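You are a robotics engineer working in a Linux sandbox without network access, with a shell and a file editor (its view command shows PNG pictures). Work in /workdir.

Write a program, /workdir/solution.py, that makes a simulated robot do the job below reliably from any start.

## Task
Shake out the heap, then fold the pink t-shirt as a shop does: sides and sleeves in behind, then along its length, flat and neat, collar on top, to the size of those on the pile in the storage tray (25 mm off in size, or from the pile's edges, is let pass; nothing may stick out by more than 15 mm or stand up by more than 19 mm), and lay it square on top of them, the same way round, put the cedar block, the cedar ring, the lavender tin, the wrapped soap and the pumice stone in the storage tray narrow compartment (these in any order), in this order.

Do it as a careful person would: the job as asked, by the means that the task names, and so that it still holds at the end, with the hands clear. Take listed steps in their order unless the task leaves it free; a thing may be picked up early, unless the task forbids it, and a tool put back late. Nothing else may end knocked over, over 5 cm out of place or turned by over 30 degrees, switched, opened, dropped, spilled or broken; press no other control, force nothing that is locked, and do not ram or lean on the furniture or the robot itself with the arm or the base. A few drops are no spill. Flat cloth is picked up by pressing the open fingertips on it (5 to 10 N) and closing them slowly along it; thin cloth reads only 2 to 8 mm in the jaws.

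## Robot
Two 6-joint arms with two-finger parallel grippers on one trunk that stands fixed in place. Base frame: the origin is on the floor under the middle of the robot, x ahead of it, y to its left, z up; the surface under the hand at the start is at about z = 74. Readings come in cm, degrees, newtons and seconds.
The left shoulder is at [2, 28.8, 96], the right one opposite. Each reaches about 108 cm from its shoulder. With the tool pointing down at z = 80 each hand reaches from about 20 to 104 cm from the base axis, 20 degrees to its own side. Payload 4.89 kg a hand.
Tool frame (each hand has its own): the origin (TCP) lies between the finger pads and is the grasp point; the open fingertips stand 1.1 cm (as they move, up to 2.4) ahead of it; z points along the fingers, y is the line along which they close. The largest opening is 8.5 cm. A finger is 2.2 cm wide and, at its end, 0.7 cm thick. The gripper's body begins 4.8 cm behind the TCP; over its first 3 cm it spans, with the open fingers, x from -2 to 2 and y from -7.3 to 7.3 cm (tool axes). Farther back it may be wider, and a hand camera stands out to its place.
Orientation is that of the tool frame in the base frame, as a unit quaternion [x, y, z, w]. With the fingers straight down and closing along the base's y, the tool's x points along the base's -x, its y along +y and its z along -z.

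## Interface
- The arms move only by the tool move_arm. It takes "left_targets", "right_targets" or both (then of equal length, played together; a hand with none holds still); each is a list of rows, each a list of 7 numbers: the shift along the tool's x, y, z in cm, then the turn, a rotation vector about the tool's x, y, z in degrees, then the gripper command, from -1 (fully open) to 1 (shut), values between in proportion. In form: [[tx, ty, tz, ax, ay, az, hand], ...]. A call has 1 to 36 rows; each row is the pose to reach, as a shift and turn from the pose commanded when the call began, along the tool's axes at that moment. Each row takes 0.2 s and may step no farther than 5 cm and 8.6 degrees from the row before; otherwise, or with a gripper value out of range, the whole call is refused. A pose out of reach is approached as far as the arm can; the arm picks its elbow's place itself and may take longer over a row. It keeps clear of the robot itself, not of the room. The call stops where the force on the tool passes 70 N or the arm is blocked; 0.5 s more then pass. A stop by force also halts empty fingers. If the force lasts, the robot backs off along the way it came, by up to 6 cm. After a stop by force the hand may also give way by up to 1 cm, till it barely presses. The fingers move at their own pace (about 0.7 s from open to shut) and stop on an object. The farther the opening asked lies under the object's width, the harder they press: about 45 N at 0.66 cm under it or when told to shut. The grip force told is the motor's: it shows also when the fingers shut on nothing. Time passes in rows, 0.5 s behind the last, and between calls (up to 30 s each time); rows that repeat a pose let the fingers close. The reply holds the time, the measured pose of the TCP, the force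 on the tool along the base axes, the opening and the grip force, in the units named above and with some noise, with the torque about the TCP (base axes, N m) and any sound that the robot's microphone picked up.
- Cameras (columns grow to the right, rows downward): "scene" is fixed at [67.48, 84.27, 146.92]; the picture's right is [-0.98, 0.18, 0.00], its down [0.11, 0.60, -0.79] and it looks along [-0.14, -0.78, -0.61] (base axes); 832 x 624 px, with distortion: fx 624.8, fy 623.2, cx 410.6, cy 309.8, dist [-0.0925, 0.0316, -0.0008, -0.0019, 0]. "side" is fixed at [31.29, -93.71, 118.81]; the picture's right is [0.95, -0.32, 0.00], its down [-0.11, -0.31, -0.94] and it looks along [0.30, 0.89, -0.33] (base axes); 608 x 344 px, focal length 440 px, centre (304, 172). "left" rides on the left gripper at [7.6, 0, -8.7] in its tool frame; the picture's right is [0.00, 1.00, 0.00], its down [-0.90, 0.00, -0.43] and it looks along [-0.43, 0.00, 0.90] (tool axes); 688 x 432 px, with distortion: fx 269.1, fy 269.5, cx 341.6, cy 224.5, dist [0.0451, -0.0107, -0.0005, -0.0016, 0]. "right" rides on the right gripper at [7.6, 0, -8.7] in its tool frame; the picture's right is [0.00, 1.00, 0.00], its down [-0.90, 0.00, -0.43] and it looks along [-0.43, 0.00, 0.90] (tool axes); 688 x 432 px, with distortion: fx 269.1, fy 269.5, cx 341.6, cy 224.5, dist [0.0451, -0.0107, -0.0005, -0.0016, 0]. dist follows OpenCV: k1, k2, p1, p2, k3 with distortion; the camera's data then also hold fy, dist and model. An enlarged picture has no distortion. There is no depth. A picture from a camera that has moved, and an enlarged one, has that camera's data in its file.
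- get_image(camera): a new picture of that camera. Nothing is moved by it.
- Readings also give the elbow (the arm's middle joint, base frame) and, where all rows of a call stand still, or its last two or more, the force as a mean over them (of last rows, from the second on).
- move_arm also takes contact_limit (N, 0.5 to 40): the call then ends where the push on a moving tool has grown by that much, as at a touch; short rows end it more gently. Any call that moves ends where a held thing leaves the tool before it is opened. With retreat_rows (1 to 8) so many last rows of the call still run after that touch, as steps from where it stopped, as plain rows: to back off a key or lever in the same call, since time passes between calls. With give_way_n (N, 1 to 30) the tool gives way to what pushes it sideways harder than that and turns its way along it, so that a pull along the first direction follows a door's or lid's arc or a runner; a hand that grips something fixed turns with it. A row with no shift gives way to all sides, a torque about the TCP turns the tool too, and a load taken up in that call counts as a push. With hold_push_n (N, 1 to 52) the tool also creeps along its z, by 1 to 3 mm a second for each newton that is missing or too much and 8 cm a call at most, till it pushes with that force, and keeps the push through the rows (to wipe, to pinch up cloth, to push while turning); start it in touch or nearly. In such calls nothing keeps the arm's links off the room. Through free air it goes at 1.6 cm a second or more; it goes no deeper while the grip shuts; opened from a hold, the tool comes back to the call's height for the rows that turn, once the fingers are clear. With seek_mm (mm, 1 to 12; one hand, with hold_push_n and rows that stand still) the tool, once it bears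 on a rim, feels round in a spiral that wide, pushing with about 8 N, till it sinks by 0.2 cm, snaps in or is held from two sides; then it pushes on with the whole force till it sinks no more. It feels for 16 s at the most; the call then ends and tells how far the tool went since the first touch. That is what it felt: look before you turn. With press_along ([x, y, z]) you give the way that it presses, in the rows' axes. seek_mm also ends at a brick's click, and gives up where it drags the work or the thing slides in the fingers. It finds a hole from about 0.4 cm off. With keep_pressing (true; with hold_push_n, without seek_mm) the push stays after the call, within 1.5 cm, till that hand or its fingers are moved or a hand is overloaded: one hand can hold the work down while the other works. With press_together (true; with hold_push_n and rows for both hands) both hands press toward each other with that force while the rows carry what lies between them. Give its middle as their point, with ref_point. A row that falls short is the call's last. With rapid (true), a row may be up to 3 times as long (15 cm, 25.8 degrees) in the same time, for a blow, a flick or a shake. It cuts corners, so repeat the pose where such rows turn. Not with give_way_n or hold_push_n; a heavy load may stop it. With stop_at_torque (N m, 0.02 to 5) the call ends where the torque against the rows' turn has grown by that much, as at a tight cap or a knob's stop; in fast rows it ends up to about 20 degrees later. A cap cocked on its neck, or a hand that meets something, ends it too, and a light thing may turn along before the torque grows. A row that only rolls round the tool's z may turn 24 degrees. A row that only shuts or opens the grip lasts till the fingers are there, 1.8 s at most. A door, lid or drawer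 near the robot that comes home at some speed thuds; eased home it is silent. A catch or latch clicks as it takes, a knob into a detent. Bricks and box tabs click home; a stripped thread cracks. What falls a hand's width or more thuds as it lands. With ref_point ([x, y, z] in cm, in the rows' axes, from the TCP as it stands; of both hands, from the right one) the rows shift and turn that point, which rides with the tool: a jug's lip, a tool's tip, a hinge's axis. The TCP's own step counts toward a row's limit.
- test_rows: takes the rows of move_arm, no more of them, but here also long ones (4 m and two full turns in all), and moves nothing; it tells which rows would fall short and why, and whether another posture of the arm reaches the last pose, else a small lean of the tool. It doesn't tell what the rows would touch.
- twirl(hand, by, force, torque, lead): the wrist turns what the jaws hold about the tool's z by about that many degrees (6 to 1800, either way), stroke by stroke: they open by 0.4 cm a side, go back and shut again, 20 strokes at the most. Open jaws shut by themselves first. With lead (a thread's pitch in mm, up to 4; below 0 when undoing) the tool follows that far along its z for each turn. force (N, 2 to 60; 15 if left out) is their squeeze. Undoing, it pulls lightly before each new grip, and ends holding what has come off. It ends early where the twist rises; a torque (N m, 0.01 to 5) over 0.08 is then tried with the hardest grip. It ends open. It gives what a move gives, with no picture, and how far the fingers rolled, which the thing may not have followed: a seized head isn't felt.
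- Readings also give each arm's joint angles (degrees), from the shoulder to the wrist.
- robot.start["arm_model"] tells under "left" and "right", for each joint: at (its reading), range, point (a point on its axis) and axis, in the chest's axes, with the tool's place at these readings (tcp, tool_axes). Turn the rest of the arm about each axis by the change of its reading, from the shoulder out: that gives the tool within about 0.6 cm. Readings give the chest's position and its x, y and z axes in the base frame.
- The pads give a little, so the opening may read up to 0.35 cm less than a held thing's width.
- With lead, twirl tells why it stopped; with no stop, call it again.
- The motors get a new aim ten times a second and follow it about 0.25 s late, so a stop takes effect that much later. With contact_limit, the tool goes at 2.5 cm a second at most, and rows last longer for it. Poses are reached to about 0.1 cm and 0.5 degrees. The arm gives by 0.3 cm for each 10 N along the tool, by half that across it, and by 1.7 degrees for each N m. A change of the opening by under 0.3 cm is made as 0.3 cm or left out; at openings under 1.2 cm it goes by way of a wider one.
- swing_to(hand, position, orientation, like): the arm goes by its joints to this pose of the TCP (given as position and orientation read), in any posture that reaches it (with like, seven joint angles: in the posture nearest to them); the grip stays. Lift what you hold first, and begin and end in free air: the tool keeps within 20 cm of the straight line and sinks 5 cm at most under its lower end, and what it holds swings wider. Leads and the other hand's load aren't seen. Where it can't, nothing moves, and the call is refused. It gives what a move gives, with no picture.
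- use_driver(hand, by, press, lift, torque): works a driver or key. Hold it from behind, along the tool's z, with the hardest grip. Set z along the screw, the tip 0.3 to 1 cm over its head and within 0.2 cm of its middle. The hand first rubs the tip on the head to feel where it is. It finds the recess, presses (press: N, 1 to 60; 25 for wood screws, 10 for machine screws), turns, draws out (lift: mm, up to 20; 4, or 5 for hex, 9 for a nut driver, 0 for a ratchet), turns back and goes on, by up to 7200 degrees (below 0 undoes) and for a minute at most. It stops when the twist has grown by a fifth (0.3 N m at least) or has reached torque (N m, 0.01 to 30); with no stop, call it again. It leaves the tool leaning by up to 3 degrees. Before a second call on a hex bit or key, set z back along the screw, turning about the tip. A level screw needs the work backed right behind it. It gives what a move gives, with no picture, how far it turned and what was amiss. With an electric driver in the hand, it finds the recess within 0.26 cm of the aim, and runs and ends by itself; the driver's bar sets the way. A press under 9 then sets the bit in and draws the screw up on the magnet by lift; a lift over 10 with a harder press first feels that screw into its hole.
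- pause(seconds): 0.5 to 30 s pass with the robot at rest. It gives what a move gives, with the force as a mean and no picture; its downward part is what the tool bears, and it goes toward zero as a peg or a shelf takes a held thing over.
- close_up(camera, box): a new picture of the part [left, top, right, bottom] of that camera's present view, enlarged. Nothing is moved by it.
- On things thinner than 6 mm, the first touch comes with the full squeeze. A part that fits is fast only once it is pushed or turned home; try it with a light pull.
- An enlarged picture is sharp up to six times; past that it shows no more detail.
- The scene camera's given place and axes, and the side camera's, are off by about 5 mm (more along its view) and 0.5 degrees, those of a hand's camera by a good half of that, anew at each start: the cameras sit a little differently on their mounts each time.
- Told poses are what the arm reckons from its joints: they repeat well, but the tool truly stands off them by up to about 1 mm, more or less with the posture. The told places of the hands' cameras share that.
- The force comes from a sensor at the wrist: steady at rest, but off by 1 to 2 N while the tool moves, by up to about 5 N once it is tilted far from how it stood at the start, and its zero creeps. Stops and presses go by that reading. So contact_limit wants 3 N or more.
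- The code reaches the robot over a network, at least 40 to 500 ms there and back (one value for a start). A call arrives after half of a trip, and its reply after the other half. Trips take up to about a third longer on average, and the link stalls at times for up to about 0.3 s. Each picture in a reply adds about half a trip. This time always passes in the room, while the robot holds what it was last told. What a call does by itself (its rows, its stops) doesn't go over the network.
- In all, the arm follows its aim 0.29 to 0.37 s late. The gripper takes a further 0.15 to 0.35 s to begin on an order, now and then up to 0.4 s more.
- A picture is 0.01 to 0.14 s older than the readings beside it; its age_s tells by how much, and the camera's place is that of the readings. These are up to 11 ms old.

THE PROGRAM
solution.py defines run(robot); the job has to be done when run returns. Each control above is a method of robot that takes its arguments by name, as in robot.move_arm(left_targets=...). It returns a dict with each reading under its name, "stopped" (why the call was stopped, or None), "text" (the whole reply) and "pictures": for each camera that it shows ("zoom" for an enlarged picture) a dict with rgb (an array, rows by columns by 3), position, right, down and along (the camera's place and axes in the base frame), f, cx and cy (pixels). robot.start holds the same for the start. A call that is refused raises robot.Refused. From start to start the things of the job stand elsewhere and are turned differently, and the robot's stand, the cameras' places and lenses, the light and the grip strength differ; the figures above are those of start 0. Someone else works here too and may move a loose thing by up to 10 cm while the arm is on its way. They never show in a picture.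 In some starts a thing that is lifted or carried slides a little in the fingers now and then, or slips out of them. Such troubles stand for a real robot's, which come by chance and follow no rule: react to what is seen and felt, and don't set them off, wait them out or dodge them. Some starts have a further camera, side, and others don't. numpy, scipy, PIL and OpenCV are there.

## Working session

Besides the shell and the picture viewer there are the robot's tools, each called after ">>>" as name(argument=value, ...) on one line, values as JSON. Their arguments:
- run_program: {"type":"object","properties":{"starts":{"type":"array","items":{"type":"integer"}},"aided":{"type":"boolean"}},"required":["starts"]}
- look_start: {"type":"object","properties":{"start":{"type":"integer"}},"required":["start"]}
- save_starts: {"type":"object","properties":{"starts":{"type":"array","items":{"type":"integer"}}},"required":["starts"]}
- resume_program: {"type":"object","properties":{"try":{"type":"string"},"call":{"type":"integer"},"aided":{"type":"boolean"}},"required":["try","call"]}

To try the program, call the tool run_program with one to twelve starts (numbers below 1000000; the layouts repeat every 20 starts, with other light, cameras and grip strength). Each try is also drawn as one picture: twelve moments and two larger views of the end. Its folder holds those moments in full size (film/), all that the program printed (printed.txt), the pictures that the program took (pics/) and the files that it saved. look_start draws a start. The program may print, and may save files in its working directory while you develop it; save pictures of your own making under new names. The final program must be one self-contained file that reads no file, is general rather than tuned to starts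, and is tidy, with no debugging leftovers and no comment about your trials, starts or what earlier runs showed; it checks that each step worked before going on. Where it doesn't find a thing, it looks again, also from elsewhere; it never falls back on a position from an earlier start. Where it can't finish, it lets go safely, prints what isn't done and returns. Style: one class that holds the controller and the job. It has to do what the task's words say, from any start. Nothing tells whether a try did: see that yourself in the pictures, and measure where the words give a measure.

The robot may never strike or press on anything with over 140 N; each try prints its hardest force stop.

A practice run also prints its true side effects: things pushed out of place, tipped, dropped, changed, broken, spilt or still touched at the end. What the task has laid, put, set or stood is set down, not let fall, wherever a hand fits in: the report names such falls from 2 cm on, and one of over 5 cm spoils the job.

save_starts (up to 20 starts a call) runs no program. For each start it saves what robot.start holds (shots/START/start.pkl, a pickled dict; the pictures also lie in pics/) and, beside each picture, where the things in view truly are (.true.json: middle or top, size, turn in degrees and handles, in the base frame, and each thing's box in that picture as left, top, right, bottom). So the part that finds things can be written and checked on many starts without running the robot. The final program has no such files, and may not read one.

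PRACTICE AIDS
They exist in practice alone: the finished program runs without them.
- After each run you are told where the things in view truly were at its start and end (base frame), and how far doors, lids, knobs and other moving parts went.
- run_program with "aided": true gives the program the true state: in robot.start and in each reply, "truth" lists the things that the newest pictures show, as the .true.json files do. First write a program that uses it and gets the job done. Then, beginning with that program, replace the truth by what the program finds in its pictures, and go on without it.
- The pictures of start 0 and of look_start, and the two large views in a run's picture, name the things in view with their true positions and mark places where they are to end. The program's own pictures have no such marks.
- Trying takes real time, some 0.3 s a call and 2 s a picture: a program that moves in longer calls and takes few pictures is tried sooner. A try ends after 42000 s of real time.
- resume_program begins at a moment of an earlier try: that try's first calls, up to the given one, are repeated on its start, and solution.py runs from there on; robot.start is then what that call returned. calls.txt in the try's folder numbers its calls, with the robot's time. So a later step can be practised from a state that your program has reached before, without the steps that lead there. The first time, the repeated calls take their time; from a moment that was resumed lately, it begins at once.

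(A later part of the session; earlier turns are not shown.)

```bash
cd /workdir; sed -n 1,420p dev/main.py
```

```text
"""Shake out a t-shirt, fold it, lay it on the pile, and put five small things in the tray.

Lengths are in cm and angles in degrees, in the base frame. A place on the table is x, y, yaw. A hand's
pose is x, y, z of its shut fingertips, its yaw, and how far its fingers lean toward x and toward y.
A step that does not work raises RuntimeError.
"""
import cv2
import numpy as np
from scipy.ndimage import binary_fill_holes, map_coordinates
from scipy.optimize import minimize
from scipy.spatial.transform import Rotation

SIDE = {"left": 1, "right": -1}
OTHER = {"left": "right", "right": "left"}
INWARD = {"left": -90.0, "right": 90.0}  # the yaw at which a hand's camera looks toward the other hand
OPEN, SHUT = 8.5, 0.0
FINGERTIP = 2.5  # from the TCP to the shut fingertips
CAMERA = np.array([7.6, 0.0, -8.7 - FINGERTIP])  # from the fingertips to the hand's camera, in tool axes
SWIFT, STEADY, GENTLE = 8.0, 4.4, 1.5  # cm a row
PATIENCE = 620.0  # seconds after which no new attempt at the shirt is begun

TABLE = 74.0
TUB_SIZE, TUB_RIM = (23.2, 29.0), TABLE + 9.0
TRAY_SIZE, TRAY_RIM, TRAY_FLOOR = (41.0, 43.0), TABLE + 3.0, TABLE + 0.5
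COMPARTMENT_SIZE, COMPARTMENT_OFFSET = (39.8, 7.8), 17.0
PILE_TOP = TABLE + 4.4
BOARD_TOP = TABLE + 0.8
THINGS = {  # look, length, width, height
    "cedar block": ("cedar", 6.0, 3.0, 2.2),
    "wrapped soap": ("cream", 6.2, 4.0, 2.2),
    "pumice stone": ("speckled", 6.0, 3.8, 2.8),
    "cedar ring": ("cedar", 4.3, 4.3, 1.8),
    "lavender tin": ("purple", 4.8, 4.8, 2.4),
}
RING_WALL = 1.4
LIKE, PLAIN = 0.55, 0.7  # the least scores at which a thing counts as seen, and as plainly seen
FINGER_ROOM = 1.9  # left between things in the compartment

# The flat shirt: from the middle of its hem toward the collar, and outward from its centre line.
HEM_CORNER, ARMPIT, SHOULDER, NAPE = (0.4, 23.5), (41.0, 23.8), (62.7, 21.0), (66.4, 0.0)
COLLAR = [NAPE, (66.7, 4.0), (68.0, 7.5), (66.4, 9.3)]
SLEEVE = [SHOULDER, (58.6, 28.4), (51.6, 36.0), (39.6, 28.8)]
SIDE_AND_HEM = [ARMPIT, HEM_CORNER, (0.0, 0.0), (0.0, -10.0)]
LOOP = 1.1  # the length of cloth that a fold takes up by being round
TWO_LAYERS = 0.28  # the least opening of jaws that hold a pinch of both front and back


class ShirtJob:
    """The controller of the two arms, and the job that they do."""

    def __init__(self, robot):
        self.robot = robot
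        self.readings = robot.start
        self.opening = {hand: OPEN for hand in SIDE}
        self.holding = set()
        self.near = self.far = self.left_edge = None
        self.tray = self.pile = self.pile_size = None
        self.tub = self.tub_home = None
        self.undone = ["the t-shirt", *(f"the {name}" for name in THINGS)]

    # ---------------------------------------------------------------- geometry

    @staticmethod
    def heading(angle):
        return np.array([np.cos(np.radians(angle)), np.sin(np.radians(angle))])

    @staticmethod
    def bearing(vector):
        return float(np.degrees(np.arctan2(vector[1], vector[0])))

    @staticmethod
    def wrap(angle, period, around=0.0):
        return (angle - around + period / 2) % period - period / 2 + around

    def to_world(self, place, points):
        c, s = self.heading(place[2])
        return np.asarray(points, float) @ [[c, s], [-s, c]] + place[:2]

    def to_local(self, place, points):
        c, s = self.heading(place[2])
        return (np.asarray(points, float)[..., :2] - place[:2]) @ [[c, -s], [s, c]]

    @staticmethod
    def grid(xs, ys, cell=0.25):
        return np.stack(np.meshgrid(np.arange(*xs, cell), np.arange(*ys, cell), indexing="ij"), -1)

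    def within(self, place, size, points, margin=0.0):
        return (np.abs(self.to_local(place, points)) < np.divide(size, 2) + margin).all(-1)

    @property
    def tray_edge(self):
        corners = [(TRAY_SIZE[0] / 2 * end, TRAY_SIZE[1] / 2) for end in (1, -1)]
        return self.to_world(self.tray, corners)[:, 1].max()

    @property
    def size(self):
        """The length and width to fold to: those of the pile, whose rounded edges look a little smaller."""
        return self.pile_size + (1.3, 0.3)

    @property
    def middle(self):
        """The y of the middle of the free table between the tray and the left edge."""
        return (self.tray_edge + self.left_edge) / 2

    # ---------------------------------------------------------------- moving

    @staticmethod
    def axes(pose):
        """The tool's axes in a pose, as the columns of a matrix."""
        lean = Rotation.from_rotvec([pose[5], -pose[4], 0.0], degrees=True)
        return (lean * Rotation.from_euler("yz", [180.0, pose[3]], degrees=True)).as_matrix()

    def shortfall(self, hand, pose):
        """How far a pose lies beyond (above 0) or inside (below 0) the arm's easy reach, and the arm's heading."""
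        fingers = self.axes(pose)[:, 2]
        wrist = pose[:3] - fingers * (24.2 + FINGERTIP) - [6.0, 42.0 * SIDE[hand], 96.0]
        radius = max(np.hypot(*wrist[:2]), 13.5)
        angle = np.arctan2(wrist[1], wrist[0]) + SIDE[hand] * np.arcsin(13.4 / radius)
        ahead = np.array([np.cos(angle), np.sin(angle), 0.0])
        link = np.cross(fingers, [-ahead[1], ahead[0], 0.0])
        joint = wrist - 10.0 * link / max(np.linalg.norm(link), 1e-6)
        out = joint @ ahead
        return max(np.hypot(out, joint[2]) - 79.5, 0.0) + min(out - 16.0, 0.0), ahead[:2]

    def pose(self, hand, xy, z, yaw=None, lean=(0.0, 0.0), level=False):
        """Fingers down, or leaning by as much of lean as the arm allows, or leaning as it needs to get there.

        With level, that last lean keeps both fingertips at the same height."""
        for part in np.linspace(1, 0, 16):
            pose = np.array([xy[0], xy[1], z, INWARD[hand] if yaw is None else yaw, *(part * np.array(lean))])
            if self.shortfall(hand, pose)[0] >= 0:
                break
        while True:
            short, way = self.shortfall(hand, pose)
            if short == 0 or np.linalg.norm(pose[4:]) > (35 if level else 88):
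                return pose
            if level:
                way = self.heading(pose[3]) * np.copysign(1.0, way @ self.heading(pose[3]))
            further = np.array([*pose[:4], *(pose[4:] + 1.5 * np.sign(short) * way)])
            if abs(self.shortfall(hand, further)[0]) >= abs(short):
                return pose
            pose = further

    def now(self, hand):
        _, jaws, fingers = Rotation.from_quat(self.readings[hand + "_orientation"]).as_matrix().T
        lean = self.heading(self.bearing(fingers)) * np.degrees(np.arccos(np.clip(-fingers[2], -1, 1)))
        jaws = Rotation.from_rotvec([-lean[1], lean[0], 0.0], degrees=True).apply(jaws)
        yaw = self.wrap(self.bearing(jaws) - 90, 360, -20 * SIDE[hand])
        return np.array([*(self.readings[hand + "_position"] + FINGERTIP * fingers), yaw, *lean])

    @staticmethod
    def shifted(pose, shift):
        return pose + [*shift, 0.0, 0.0, 0.0]

    @staticmethod
    def drawn_in(opening):
        """How much less far the fingertips reach when they are held apart."""
        return 5.7 - np.sqrt(5.7 ** 2 - (opening / 2 - 0.54) ** 2)

    def raised(self, hand, by):
        now = self.now(hand)
        return self.pose(hand, now[:2], now[2] + by, now[3], now[4:])

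    def width(self, hand):
        return self.readings[hand + "_gripper_width"]

    def move(self, *legs, may_stop=False, **options):
        """Go through legs. Each gives poses by hand, and may give openings ("open"), "pace" and least "rows"."""
        hands = [h for h in SIDE if any(h in leg or h in leg.get("open", ()) for leg in legs)]
        tracks = {hand: [np.append(self.now(hand), self.opening[hand])] for hand in hands}
        for leg in legs:
            pace, count, goals = leg.get("pace", STEADY), leg.get("rows", 1), {}
            for hand, track in tracks.items():
                goals[hand] = np.append(leg.get(hand, track[-1][:6]), leg.get("open", {}).get(hand, track[-1][6]))
                change = goals[hand] - track[-1]
                turn = np.linalg.norm(change[3:6]) / np.clip(1.9 * pace, 6, 20)
                count = max(count, np.linalg.norm(change[:3]) / pace, turn)
            for hand, track in tracks.items():
                track.extend(np.linspace(track[-1], goals[hand], int(np.ceil(count)) + 1)[1:])
        return self.follow({hand: np.array(track[1:]) for hand, track in tracks.items()}, may_stop, options)

    def follow(self, tracks, may_stop, options):
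        """Send rows of poses and openings, a call at a time; tells whether the arms were stopped."""
        restarts = 0
        while total := len(next(iter(tracks.values()))):
            count = int(np.ceil(total / np.ceil(total / 36)))
            rows = {hand: track[:count] for hand, track in tracks.items()}
            stopped = self.send(rows, options)
            if any(self.width(hand) < 0.1 for hand in self.holding):
                raise RuntimeError("what the hand held has slipped out of its fingers")
            away = np.max([np.linalg.norm(rows[hand][:, :3] - self.now(hand)[:3], axis=1) for hand in rows], 0)
            if stopped:
                count = np.argmin(away + sum(np.abs(rows[hand][:, 6] - self.width(hand)) for hand in rows))
                self.opening.update({hand: rows[hand][count, 6] for hand in rows})
            if stopped and ("left the tool" in stopped or "broke the call off" in stopped) and restarts < 3:
                restarts += 1  # loose cloth has brushed the fingers, or the link has failed: go on from here
            elif stopped or (away[-1] > 4 and "hold_push_n" not in options):
                if may_stop:
                    return True
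                raise RuntimeError(f"the arm was stopped ({stopped or 'out of reach'})")
            tracks = {hand: track[count:] for hand, track in tracks.items()}
        return False

    def send(self, tracks, options):
        targets, rapid = {}, False
        for hand, track in tracks.items():
            poses = np.vstack([self.now(hand), track[:, :6]])
            axes = np.array([self.axes(pose) for pose in poses])
            tcps = poses[:, :3] - FINGERTIP * axes[:, :, 2]
            shifts, turns = (tcps - tcps[0]) @ axes[0], Rotation.from_matrix(axes[0].T @ axes)
            rapid |= np.linalg.norm(np.diff(shifts, axis=0), axis=1).max() > 4.95
            rapid |= np.degrees((turns[:-1].inv() * turns[1:]).magnitude()).max() > 8.5
            grips = np.clip(1 - 2 * track[:, 6] / OPEN, -1, 1)
            rows = np.column_stack([shifts[1:], turns[1:].as_rotvec(degrees=True), grips])
            targets[hand + "_targets"] = rows.tolist()
            self.opening[hand] = track[-1, 6]
        if rapid:
            options = dict(options, rapid=True)
        try:
            self.readings = self.robot.move_arm(**targets, **options)
        except self.robot.Refused as refusal:
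            self.readings = self.robot.pause(seconds=0.5)
            return str(refusal)
        return self.readings["stopped"]

    def travel(self, **poses):
        """Take empty hands through free air, opening them on the way."""
        self.move({**poses, "pace": SWIFT, "open": {hand: OPEN for hand in poses}}, {})

    def rest(self, hand):
        """A pose on the hand's own side, clear of the work."""
        return self.pose(hand, (48.0, self.middle + 45.0 * SIDE[hand]), TABLE + 42)

    # ---------------------------------------------------------------- seeing

    def camera_over(self, hand, xy, height, yaw=None, back=0.0):
        """The pose that puts the hand's camera over xy, or as near as it gets, the fingers leaning back."""
        yaw = INWARD[hand] if yaw is None else yaw
        view = np.array([xy[0], xy[1], TABLE + height, yaw, *(-back * self.heading(yaw))])
        for _ in range(30):
            pose = self.shifted(view, -self.axes(view) @ CAMERA)
            short, way = self.shortfall(hand, pose)
            if short == 0:
                break
            view += np.sign(short) * np.array([*(-0.5 * way), 0.0, 0.0, *way])
        return pose

    @staticmethod
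    def develop(picture):
        """Add each pixel's redness, blueness and brightness, with the colour cast taken out by the table's wood."""
        picture = {key: np.asarray(value) for key, value in picture.items() if value is not None}
        red, green, blue = cv2.split(np.log(cv2.GaussianBlur(picture["rgb"].astype("f4"), (0, 0), 0.8) + 3))
        redness, blueness = red - green, blue - green
        wood = (blueness < -0.2) & (redness > 0.08) & (redness < 0.42)
        if wood.mean() > 0.03:
            redness -= np.median(redness[wood]) - 0.24
        return dict(picture, tones=cv2.merge([redness, blueness, green]))

    def photo(self, hand):
        return dict(self.develop(self.robot.get_image(camera=hand)["pictures"][hand]), shut=hand in self.holding)

    @staticmethod
    def project(picture, points, z):
        """Pixels of points at height z, and which of them are in view and not behind the fingers."""
        rays = np.concatenate([points, np.broadcast_to(z, points.shape[:-1])[..., None]], -1) - picture["position"]
        depth = np.maximum(rays @ picture["along"], 1e-3)
        x, y = np.clip(rays @ picture["right"] / depth, -2, 2), np.clip(rays @ picture["down"] / depth, -2, 2)
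        clear = (y < 0.11) | (y < 0.1 + 0.4 * np.abs(x) if picture.get("shut") else (np.abs(x) < 0.31) & (y < 0.57))
        if "dist" in picture:
            k1, k2, p1, p2, k3 = picture["dist"]
            r = x * x + y * y
            scale = 1 + r * (k1 + r * (k2 + r * k3))
            x, y = (x * scale + 2 * p1 * x * y + p2 * (r + 2 * x * x),
                    y * scale + 2 * p2 * x * y + p1 * (r + 2 * y * y))
        u, v = picture["cx"] + picture["f"] * x, picture["cy"] + picture.get("fy", picture["f"]) * y
        rows, columns = picture["rgb"].shape[:2]
        return u.astype("f4"), v.astype("f4"), clear & (u >= 0) & (v >= 0) & (u <= columns - 1) & (v <= rows - 1)

    def tones(self, pictures, points, z):
        """The colours at a grid of points, each from the nearest camera that sees it; NaN where none does."""
        tones = np.full(points.shape[:2] + (3,), np.nan, "f4")
        nearest = np.full(points.shape[:2], np.inf)
        for picture in pictures:
            u, v, seen = self.project(picture, points, z)
            distance = np.linalg.norm(points - picture["position"][:2], axis=-1)
            better = seen & (distance < nearest)
            tones[better] = cv2.remap(picture["tones"], u, v, cv2.INTER_LINEAR)[better]
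            nearest[better] = distance[better]
        return tones

    @staticmethod
    def coloured(tones, colour):
        red, blue, light = np.moveaxis(tones, -1, 0)
        return {
            "wood": (blue < -0.17) & (red > 0.1) & (red < 0.45) & (light > 3.6),
            "pale": (np.abs(red - 0.03) < 0.14) & (blue > -0.17) & (blue < 0.1) & (light > 4.2),
            "pink": (red > 0.16) & (blue > -0.05) & (blue < 0.9 * red) & (red - 2 * blue < 0.7) & (light > 3.2),
            "pinkish": (blue > -0.11) & (blue < 0.3) & (light > 3.2) & ((red > 0.1) | (light > 5.42)),
            "slate": (np.abs(red) < 0.15) & (blue > 0.03) & (light < 4.8),
        }[colour]

    @staticmethod
    def likeness(tones, look, on_white):
        """How much each point looks like one of the small things, from 0 to 1; on white, colours look paler."""
        def ramp(value, none, full):
            return np.nan_to_num(np.clip((value - none) / (full - none), 0, 1))

        red, blue, light = np.moveaxis(tones, -1, 0)
        if look == "cedar":
            return ramp(red + 0.13 * on_white, 0.31, 0.42) * ramp(blue, -0.04, -0.12)
        if look == "purple":
            lettered = ramp(blue + 0.15 * on_white, 0.28, 0.42) * ramp(red, 0.05, 0.15)
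            return cv2.morphologyEx(lettered, cv2.MORPH_CLOSE, cv2.getStructuringElement(cv2.MORPH_ELLIPSE, (13, 13)))
        if look == "cream":
            brightest = np.percentile(np.nan_to_num(light), 99.5)
            yellowish = ramp(blue - 0.1 * ~on_white, -0.04, -0.12)
            return yellowish * ramp(red, 0.2, 0.13) * ramp(light - brightest, -0.55, -0.25)
        grain = np.sqrt(np.maximum(cv2.cornerMinEigenVal(np.nan_to_num(light, nan=4.5), 5), 0))
        return ramp(grain, 0.06, 0.12) * ramp(np.abs(red), 0.22, 0.12)

    @staticmethod
    def patches(mask, smooth=3, close=3):
        """The connected parts of a mask, largest first, without specks or holes."""
        mask = binary_fill_holes(cv2.morphologyEx(mask.astype("u1"), cv2.MORPH_CLOSE, np.ones((close, close), "u1")))
        round_brush = cv2.getStructuringElement(cv2.MORPH_ELLIPSE, (smooth, smooth))
        mask = cv2.morphologyEx(mask.astype("u1"), cv2.MORPH_OPEN, round_brush)
        _, labels, stats, _ = cv2.connectedComponentsWithStats(mask)
        return [labels == 1 + i for i in np.argsort(-stats[1:, cv2.CC_STAT_AREA])[:12]]

    def box_around(self, points, around=0.0):
        """The place and size of the smallest rectangle round points, its yaw within 45 degrees of around."""
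        centre, size, angle = cv2.minAreaRect(points.astype("f4"))
        yaw = self.wrap(angle, 90, around)
        return np.array([*centre, yaw]), np.array(size[::-1] if round((yaw - angle) / 90) % 2 else size)

    def long_edges(self, place, cloth):
        """Stations along a folded shirt, short of its ends, and at each its two edges across it."""
        local = self.to_local(place, cloth)
        stations = np.arange(local[:, 0].min() + 3, local[:, 0].max() - 7, 2.0)
        slices = [local[np.abs(local[:, 0] - station) < 0.5, 1] for station in stations]
        if len(stations) < 8 or min(map(len, slices)) == 0:
            raise RuntimeError("the folded shirt has lost its shape")
        return stations, {-1: np.array([s.min() for s in slices]), 1: np.array([s.max() for s in slices])}

    def measure_fold(self, guess, cloth):
        """The place of the middle of a folded shirt, its yaw as that of guess, and its length and width."""
        stations, edges = self.long_edges(guess, cloth)
        slope, offset = np.polyfit(stations, (edges[1] + edges[-1]) / 2, 1)
        place = np.array([*self.to_world(guess, (0, offset)), guess[2] + np.degrees(np.arctan(slope))])
        along = self.to_local(place, cloth)[:, 0]
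        place[:2] = self.to_world(place, ((along.min() + along.max()) / 2, 0))
        return place, np.array([np.ptp(along), np.median(edges[1] - edges[-1])])

    @staticmethod
    def outline(*lines):
        """Points on and beside lines that have the inside on their left, each with its distance outside."""
        marks = []
        for line in lines:
            for start, end in zip(np.array(line[:-1]), np.array(line[1:])):
                length = np.linalg.norm(end - start)
                outward = np.array([end[1] - start[1], start[0] - end[0]]) / length
                count = max(1, round(length / 2.5))
                for part in (np.arange(count) + 0.5) / count:
                    marks += [(*(start + (end - start) * part + outward * off), off) for off in (-1.0, 0.0, 1.0)]
        return np.array(marks)

    def fit(self, mask, points, outline, guess, shift, turn):
        """The place near guess where an outline lies best on the mask's edge, and each mark's miss there."""
        origin, cell = points[0, 0], points[1, 0, 0] - points[0, 0, 0]
        outside, inside = (cv2.distanceTransform(m.astype("u1"), cv2.DIST_L2, 5) for m in (~mask, mask))
        distance = np.where(mask, 0.5 - inside, outside - 0.5) * cell

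        def misses(place, offsets=0.0, order=1):
            cells = (self.to_world(place, outline[:, :2]) + offsets - origin) / cell
            return map_coordinates(distance, np.moveaxis(cells, -1, 0), order=order, mode="nearest") - outline[:, 2]

        steps = np.linspace(-shift, shift, 2 * int(np.ceil(shift / 1.5)) + 1)
        offsets = np.stack(np.meshgrid(steps, steps), -1).reshape(-1, 1, 2)
        trials = []
        for yaw in guess[2] + np.linspace(-turn, turn, 2 * int(np.ceil(turn / 4)) + 1):
            costs = np.minimum(np.abs(misses(np.array([*guess[:2], yaw]), offsets, 0)), 3.0).mean(1)
            trials.append((costs.min(), *(guess[:2] + offsets[costs.argmin(), 0]), yaw))
        start = np.array(min(trials)[1:])
        simplex = start + np.vstack([np.zeros(3), np.diag([1.0, 1.0, 2.0])])
        best = minimize(lambda place: np.minimum(np.abs(misses(place)), 1.5).mean(), start, method="Nelder-Mead",
                        options={"initial_simplex": simplex, "xatol": 0.03, "fatol": 1e-3}).x
        return best, misses(best)

    @staticmethod
    def corners(size):
        return np.array([(-1, -1), (1, -1), (1, 1), (-1, 1), (-1, -1)]) * size / 2

    def relief(self, pictures, points, levels, window):
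        """Heights from two pictures: at each point the level where they agree best, and how well they do."""
        def blur(image):
            return cv2.GaussianBlur(image.astype("f4"), (0, 0), window / 2)

        scores = []
        for z in levels:
            views = [self.tones([picture], points, z)[..., 2] for picture in pictures]
            both = np.isfinite(sum(views))
            seen = blur(both) + 1e-6
            first, second = (np.where(both, view - blur(np.where(both, view, 0)) / seen, 0) for view in views)
            scores.append(seen * blur(first * second) / np.sqrt(blur(first ** 2) * blur(second ** 2) + 1e-10))
        return np.asarray(levels)[np.argmax(scores, 0)], np.max(scores, 0)

    # ---------------------------------------------------------------- the table, the tray and the tub

    def survey(self):
        """Find the table's edges, the pile with its tray, and the tub."""
        points, pictures = self.grid((5, 125), (-100, 85), 0.5), []
        for left, right, x in ((52, -42, 55), (32, -56, 55), (60, -28, 62)):
            self.travel(left=self.pose("left", (x, left), TABLE + 56), right=self.pose("right", (x, right), TABLE + 56))
            pictures += [self.photo(hand) for hand in SIDE]
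            if len(pictures) > 2 and self.read_survey(pictures, points):
                break
        else:
            raise RuntimeError("the table and the pile in its tray are not found")
        top = self.find_pile()
        along = self.to_local(self.pile, top)[:, 0]
```

```bash
cd /workdir; sed -n 420,760p dev/main.py
```

```text
        along = self.to_local(self.pile, top)[:, 0]
        if np.sum(along > along.max() - 2) > 2 * np.sum(along < along.min() + 2):
            raise RuntimeError("the pile's collar, its narrow end, faces the robot: the arms cannot lay a shirt so")

    def read_survey(self, pictures, points):
        tops = self.patches(self.coloured(self.tones(pictures, points, TABLE), "wood"), smooth=5, close=1)
        if not tops:
            return False
        top = points[tops[0]]
        self.near, self.far = np.percentile(top[top[:, 1] > 0, 0], [0.3, 99.7])
        self.left_edge = np.percentile(top[:, 1], 99.9)
        over_table = (points[..., 0] > self.near) & (points[..., 0] < self.far) & (points[..., 1] < self.left_edge)
        for patch in self.patches(self.coloured(self.tones(pictures, points, PILE_TOP), "pink") & over_table):
            place, size = self.box_around(points[patch])
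            if 800 < size.prod() < 1500 and patch.sum() * 0.25 > 0.83 * size.prod():
                self.pile = place
                break
        else:
            return False
        beside_tray = over_table & (points[..., 1] > self.pile[1] + 38)
        pale = self.patches(self.coloured(self.tones(pictures, points, TUB_RIM), "pale") & beside_tray, smooth=15)
        if pale and pale[0].sum() * 0.25 > 0.5 * np.prod(TUB_SIZE):
            self.tub = np.array([*points[pale[0]].mean(0), 90.0])
        return True

    def top_shirt(self, picture, points, z):
        """The mask of the uppermost shirt in the tray, without the pink shadows round it."""
        tones = self.tones([picture], points, z)
        inner = self.within(self.pile, (20, 16), points) & self.coloured(tones, "pink")
        if not inner.any():
            return None
        red, _, light = np.median(tones[inner], 0)
        same = (tones[..., 2] > light - 0.45) & self.coloured(tones, "pinkish")
        same &= (tones[..., 0] > 0.65 * red) | ((tones[..., 2] > light) & (tones[..., 0] > 0.35 * red))
        same = cv2.morphologyEx(same.astype("u1"), cv2.MORPH_OPEN, cv2.getStructuringElement(cv2.MORPH_ELLIPSE, (7, 7)))
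        return next((patch for patch in self.patches(same) if patch[inner].mean() > 0.8), None)

    def tray_views(self):
        """Pictures of the tray from above, from one height after another, each with a grid round the tray."""
        for height in (56, 62, 50):
            self.travel(right=self.camera_over("right", self.pile[:2] + [0, 2], height, back=9.5))
            points = self.grid(self.pile[0] + np.array([-36, 36]), self.pile[1] + np.array([-32, 40]), 0.2)
            yield self.photo("right"), points

    def read_tray(self, picture, points):
        tones = self.tones([picture], points, TRAY_RIM)
        guess = np.array([*self.to_world(self.pile, (0, 4.3)), self.pile[2]])
        not_wood = self.coloured(tones, "pale") | self.within(guess, TRAY_SIZE, points, -3.5)
        rim = self.outline(self.corners(TRAY_SIZE))
        tray, misses = self.fit(self.patches(not_wood, smooth=1)[0], points, rim, guess, 4, 4)
        found = np.mean(np.abs(misses) < 0.8) > 0.5 and abs(picture["position"][:2] - self.pile[:2]).max() < 6
        if found:
            self.tray = tray
        return found

    def find_pile(self):
        """Measure the pile and its tray; gives the points of the pile's top."""
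        for picture, points in self.tray_views():
            top = self.top_shirt(picture, points, PILE_TOP - 1)
            if top is not None:
                self.pile, self.pile_size = self.measure_fold(self.pile, points[top])
                if self.read_tray(picture, points):
                    return points[top]
        raise RuntimeError("the pile and its tray are not found")

    def find_tub(self):
        for height in (50, 58, 44):
            self.travel(left=self.camera_over("left", (min(self.tub[0] - 6, 70.0), self.tub[1]), height, 0.0, back=5))
            if self.read_tub(self.photo("left")):
                return
        raise RuntimeError("the clothes tub is not found")

    def read_tub(self, picture):
        """Fit the outline that the tub's rim and foot make together, where it stands out against the table."""
        eye = picture["position"]
        shrink = (eye[2] - TUB_RIM) / (eye[2] - TABLE)

        def on_table(spots, margin):
            x, y = np.moveaxis(eye[:2] + (spots - eye[:2]) / shrink, -1, 0)
            seen = self.project(picture, spots, TUB_RIM)[2]
            return seen & (x < self.far - margin) & (y < self.left_edge - margin) & (y > self.tray_edge + 2 + margin)

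        points = self.grid(self.tub[0] + np.array([-34, 34]), self.tub[1] + np.array([-34, 34]))
        pale = self.coloured(self.tones([picture], points, TUB_RIM), "pale") & on_table(points, -1.0)
        for patch in self.patches(pale, smooth=15)[:1]:
            fits = []
            for yaw in range(0, 180, 30):
                tub = np.array([*points[patch].mean(0), yaw])
                for shift, turn in ((6, 16), (1.5, 4)):
                    rim = self.to_world(tub, self.corners(TUB_SIZE))
                    both = self.to_local(tub, np.vstack([rim, eye[:2] + (rim - eye[:2]) * shrink]))
                    hull = cv2.convexHull(both.astype("f4"))[:, 0]
                    marks = self.outline([*hull, hull[0]])
                    marks = marks[on_table(self.to_world(tub, marks[:, :2]), 0.5)]
                    if len(marks) == 0:
                        return False
                    tub, misses = self.fit(patch, points, marks, tub, shift, turn)
                fits.append((np.sum(np.abs(misses) < 0.7) - np.sum(np.abs(misses) > 0.7), *tub))
            self.tub = np.array(max(fits)[1:])
            return max(fits)[0] > 25
        return False

    def move_tub(self, goal):
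        """Carry the tub to a place by the middle of a long side of its rim, just clear of the table."""
        rim = (TUB_SIZE[0] / 2 - 0.2, 0.0)
        for _ in range(4):
            self.find_tub()
            if np.linalg.norm(self.tub[:2] - goal[:2]) < 2.0 and abs(self.wrap(self.tub[2] - goal[2], 180)) < 6:
                return
            start = np.array([*self.tub[:2], self.wrap(self.tub[2], 180, 125)])
            end = np.array([*goal[:2], self.wrap(goal[2], 180, 125)])
            inner, outer = sorted((start, end), key=lambda place: place[0])
            round_heap = np.array([max(inner[0], outer[0] - 8), inner[1], outer[2]])

            def at(place, z):
                return self.pose("left", self.to_world(place, rim), z, place[2] - 90, level=True)

            grasp = TUB_RIM - 5.0
            self.move({"left": at(start, TUB_RIM + 6), "open": {"left": 5.0}, "pace": SWIFT},
                      {"left": at(start, TUB_RIM + 1)})
            try:
                self.move({"left": at(start, grasp)}, contact_limit=12)
                self.move({"open": {"left": SHUT}})
                self.holding.add("left")
                self.move({"left": at(start, grasp + 2.5), "pace": 1.0},
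                          *({"left": at(place, grasp + 2.5), "pace": 2.5} for place in (round_heap, end)),
                          {"left": at(end, grasp + 0.1), "pace": 0.6})
                self.tub = end
            except RuntimeError as trouble:
                print("moving the tub:", trouble)
            self.holding.clear()
            self.move({"open": {"left": 5.0}}, {"left": self.raised("left", 14), "pace": 3.0}, may_stop=True)
        raise RuntimeError("the clothes tub could not be moved")

    def clear_tub(self):
        """Stand the tub along the far edge of the table, out of the way of the shirt and its sleeves."""
        if self.tub is not None:
            self.find_tub()
            self.tub_home = self.tub.copy()
            self.move_tub(np.array([self.far - TUB_SIZE[0] / 2 - 0.5, self.middle - 14, 180.0]))

    def return_tub(self):
        """Stand the tub where it stood, unless the shirt lies there."""
        if self.tub_home is None:
            return
        if "the t-shirt" in self.undone:
            mask, points, _ = self.view_cloth()
            if self.within(self.tub_home, TUB_SIZE, points[mask], 2.0).any():
                raise RuntimeError("the shirt lies where the clothes tub stood")
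        self.travel(right=self.rest("right"))
        self.move_tub(self.tub_home)

    # ---------------------------------------------------------------- handling cloth

    def cloth_in(self, pictures, z=TABLE + 0.4):
        """The shirt's mask over the free table, and the grid that it lies on."""
        points = self.grid((self.near - 8, self.far), (self.tray_edge - 14, self.left_edge + 8))
        tones = self.tones(pictures, points, z)
        free = (points[..., 0] > self.near + 0.5) & (points[..., 1] < self.left_edge - 0.5)
        free &= ~self.within(self.tray, TRAY_SIZE, points, 2.0)
        if self.tub is not None:
            free &= ~self.within(self.tub, TUB_SIZE, points, 7.0)
        pink = self.coloured(tones, "pink") & ~self.within(self.pile, self.pile_size, points, 4.0)
        for patch in self.patches(pink | (self.coloured(tones, "pinkish") & free), smooth=5):
            if pink[patch].mean() > 0.3 and patch.sum() > 500:
                return patch, points
        return None, points

    def view_cloth(self):
        """Look down on the free table with both hands; gives the shirt's mask, its grid and the pictures."""
        for x, height in ((self.near + 30, 54), (self.near + 22, 60), (self.near + 40, 50)):
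            self.travel(**{hand: self.camera_over(hand, (x, self.middle + 27 * SIDE[hand]), height) for hand in SIDE})
            pictures = {hand: self.photo(hand) for hand in SIDE}
            mask, points = self.cloth_in(pictures.values())
            if mask is not None:
                return mask, points, pictures
        raise RuntimeError("the shirt is not found on the table")

    def has_room(self, points):
        """Which points lie where a hand can press on the table."""
        room = (points[..., 0] > self.near + 3) & (points[..., 1] < self.left_edge - 2)
        room &= ~self.within(self.tray, TRAY_SIZE, points, 4.0)
        return room if self.tub is None else room & ~self.within(self.tub, TUB_SIZE, points, 6.5)

    def inset(self, mask, points, spot, margin=2.2):
        """The point nearest to spot that lies well on the cloth, with room for a hand."""
        good = self.has_room(points) & (cv2.distanceTransform(mask.astype("u1"), cv2.DIST_L2, 5) * 0.25 > margin)
        if not good.any():
            raise RuntimeError("there is no room to pinch the shirt")
        return points[good][np.linalg.norm(points[good] - spot, axis=1).argmin()]

    def touch(self, hand, xy, yaw, z=TABLE):
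        return self.pose(hand, xy, z, yaw, level=True)

    def pinch(self, poses, opening, thickness=0.1, shut=None):
        """Press the open fingertips on the cloth and shut them along it, until each hand has this much of it.

        With shut, the hands go on to those poses while the fingers close; a wider grip then widens only that way."""
        def above(height, where=poses):
            return {hand: self.pose(hand, where[hand][:2], where[hand][2] + height, where[hand][3], where[hand][4:],
                                    level=True) for hand in hands}

        def gape(width):
            return {"open": dict.fromkeys(hands, width)}

        hands, shut = list(poses), shut or poses
        self.move({**above(11), **gape(opening), "pace": SWIFT}, above(2.5),
                  {**above(0.5 - self.drawn_in(opening)), "pace": 1.0})
        for wider in (max(opening, 7.0), max(opening, 8.0), None):
            self.move({"rows": 3}, {**above(0.6, shut), **gape(1.2 + thickness), "rows": 10}, hold_push_n=9)
            self.move(gape(SHUT))
            self.holding |= {hand for hand in hands if self.width(hand) >= 0.1}
            hands = [hand for hand in hands if self.width(hand) < thickness]
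            if not hands or not wider:
                break
            self.holding -= set(hands)
            again = {hand: poses[hand] + (shut[hand] - poses[hand]) * (wider - opening) / (opening - 1)
                     for hand in hands}
            self.move({**gape(3.0), **above(1.0, shut)}, {**above(3.5, shut), **gape(wider)},
                      {**above(3.0, again), "rows": 4}, {**above(0.5 - self.drawn_in(wider), again), "pace": 1.0})
        if not self.holding.issuperset(hands):
            raise RuntimeError("the fingers did not catch the cloth")

    def pinch_line(self, hem, shoulder):
        """Pinch both layers at a spot on the hem and one on a shoulder, across the line between them."""
        turn = self.bearing(shoulder - hem) - 90
        self.pinch({hand: self.touch(hand, spot, INWARD[hand] + turn)
                    for hand, spot in (("left", shoulder), ("right", hem))}, 6.0, TWO_LAYERS)

    def pinch_edge(self, at, opening, thickness, outside=0.7):
        """Hold the cloth down with one finger of each hand, and sweep its edge up against that with the other.

        at(depth, lean) gives the poses so far inside the edge, leaning inward. Gives how deep the grip is."""
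        tilt, depth = np.degrees(thickness / opening), opening - outside
        self.pinch(at(depth - opening / 2, 0.8 * tilt), opening, max(TWO_LAYERS, 0.62 * thickness),
                   at(depth - 0.5, 2 * tilt))
        return depth

    def release(self, hands, opening=4.0):
        """Open the fingers and draw them back off the cloth."""
        self.holding -= set(hands)
        back = {hand: self.shifted(self.now(hand), -5 * self.axes(self.now(hand))[:, 2]) for hand in hands}
        legs = [{hand: self.pose(hand, pose[:2], max(pose[2], least), pose[3], pose[4:] * (1, lean))
                 for hand, pose in back.items()} for least, lean in ((TABLE, 0.6), (TABLE + 18, 0.0))]
        self.move({"open": dict.fromkeys(hands, opening)}, {**legs[0], "pace": 2.5}, legs[1])

    def let_go(self):
        """After a trouble: set down what is still held, over the free table, and lift the hands."""
        held = [hand for hand in SIDE if self.opening[hand] == SHUT and self.width(hand) >= 0.1]
        self.holding.clear()
        legs = [{"open": {hand: max(self.opening[hand], 4.0) for hand in SIDE if hand not in held}},
                {hand: self.raised(hand, max(0.0, TABLE + 25 - self.now(hand)[2])) for hand in SIDE}]
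        for height in (60, 10) if held else ():
            spots = {hand: (self.near + 28, self.middle + 16 * SIDE[hand] * (len(held) - 1)) for hand in held}
            legs.append({hand: self.pose(hand, spots[hand], TABLE + height) if hand in held else self.rest(hand)
                         for hand in SIDE})
        self.move(*legs, may_stop=True)
        if held:
            self.move({"open": dict.fromkeys(held, OPEN)}, {hand: self.raised(hand, 15) for hand in held},
                      may_stop=True)

    def shake(self, poses):
        """Legs that shake what hangs from these poses."""
        low = {hand: self.shifted(pose, (0, 0, -9)) for hand, pose in poses.items()}
        return [{**pose, "pace": 10.0} for pose in (low, poses, low, poses)] + [{"rows": 2}]

    @staticmethod
    def tip_of(cloth, remoteness):
        """The spot to pinch just inside the most remote tip of the cloth, and the way that this tip points."""
        tip = cloth[remoteness > remoteness.max() - 0.4].mean(0)
        way = tip - cloth[np.linalg.norm(cloth - tip, axis=1) < 7].mean(0)
        way /= max(np.linalg.norm(way), 1e-6)
        return tip - 2.5 * way, way

    # ---------------------------------------------------------------- shaking out

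    def grab_heap(self, centre):
        """Take the top fold of the heap; gives the hand that has it."""
        hand = "right" if centre[1] < 28 else "left"
        pictures = []
        for side in (-4.5, 4.5):
            self.travel(**{hand: self.camera_over(hand, centre + [side, 3 * SIDE[hand]], 48, back=9.5),
                           OTHER[hand]: self.rest(OTHER[hand])})
            pictures.append(self.photo(hand))
        top, height = self.heap_top(pictures, centre)
        if height < TABLE + 5.5:
            self.pinch({hand: self.touch(hand, top, INWARD[hand], max(TABLE, height - 1.5))}, 6.0)
            return hand
        self.move({hand: self.pose(hand, top, height + 4), "open": {hand: 5.0}, "pace": SWIFT},
                  {hand: self.pose(hand, top, height - 4.5), "pace": 3.0}, {"open": {hand: SHUT}})
        self.holding.add(hand)
        return hand

    def grab_tip(self, mask, points):
        """Take the tip of a spread shirt that lies nearest to the robot; gives the hand that has it."""
        cloth = points[mask]
        spot, way = self.tip_of(cloth, np.linalg.norm(cloth - cloth.mean(0) - (30, 0), axis=1))
        self.travel(right=self.rest("right"))
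        self.pinch_tip("left", self.inset(mask, points, spot, 1.2), way)
        return "left"

    def pinch_tip(self, hand, spot, way):
        yaw = INWARD[hand] + np.clip(self.wrap(self.bearing(way) - INWARD[hand], 180), -65, 65)
        self.pinch({hand: self.touch(hand, spot, yaw)}, 6.0)

    def heap_top(self, pictures, centre):
        points = self.grid(centre[0] + np.array([-14, 14]), centre[1] + np.array([-14, 14]))
        heights, scores = self.relief(pictures, points, np.arange(TABLE, TABLE + 20, 0.5), 6)
        sure = (scores > 0.6) & ~self.within(self.pile, self.pile_size, points, 2.0)
        cloth = np.all([self.coloured(self.tones([picture], points, heights), "pinkish") for picture in pictures], 0)
        if self.tub is not None:
            cloth &= ~self.within(self.tub, TUB_SIZE, points, 2.0)
        heights = cv2.medianBlur((4 * (heights - TABLE) * (sure & cloth)).astype("u1"), 15) / 4
        merit = cv2.GaussianBlur(heights + 3.0 * cloth, (0, 0), 8)
        best = np.unravel_index(merit.argmax(), merit.shape)
        if not cloth[best]:
            raise RuntimeError("the top of the heap is not found")
        return points[best], TABLE + heights[best]

    def take_lowest(self, hand, bunched=False):
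        """Let the shirt hang from a hand, drag its lowest tip out on the table, and pinch that with the other.

        Bunched, as it comes out of the heap, it hangs shorter and is shaken first."""
        other = OTHER[hand]
        if hand == "left":
            start, way = np.array([max(self.near + 22, 44), self.tray_edge + 9]), self.heading(90)
        else:
            start = np.array([max(self.near + 9, 32), min(self.middle + 6, 26)])
            way = self.heading(self.bearing([self.near + 50, self.tray_edge - 8] - start))
        if other in self.holding:
            self.holding.remove(other)
            back = self.now(other)[:2] + 0.25 * (self.now(hand) - self.now(other))[:2]
            self.move({hand: self.raised(hand, 10), other: self.pose(other, back, TABLE + 28), "pace": 6.0},
                      {hand: self.raised(hand, 20), "open": {other: OPEN}, "rows": 3})
        for top, low, length in [(64, 15, 52), (50, 6, 50)] if bunched else [(78, 44, 63), (72, 24, 60)]:
            high, end = {hand: self.pose(hand, start, TABLE + top)}, start + length * way
            self.move({hand: self.raised(hand, 18), other: self.rest(other), "pace": SWIFT}, {**high, "pace": 7.0},
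                      *(self.shake(high) if bunched else [{"rows": 3}]))
            self.move({hand: self.pose(hand, start + 0.45 * length * way, TABLE + low + 7), "pace": 6.0},
                      {hand: self.pose(hand, end, TABLE + low), "pace": 5.0,
                       other: self.camera_over(other, end - 44 * way, 48, self.bearing(way))}, {})
```

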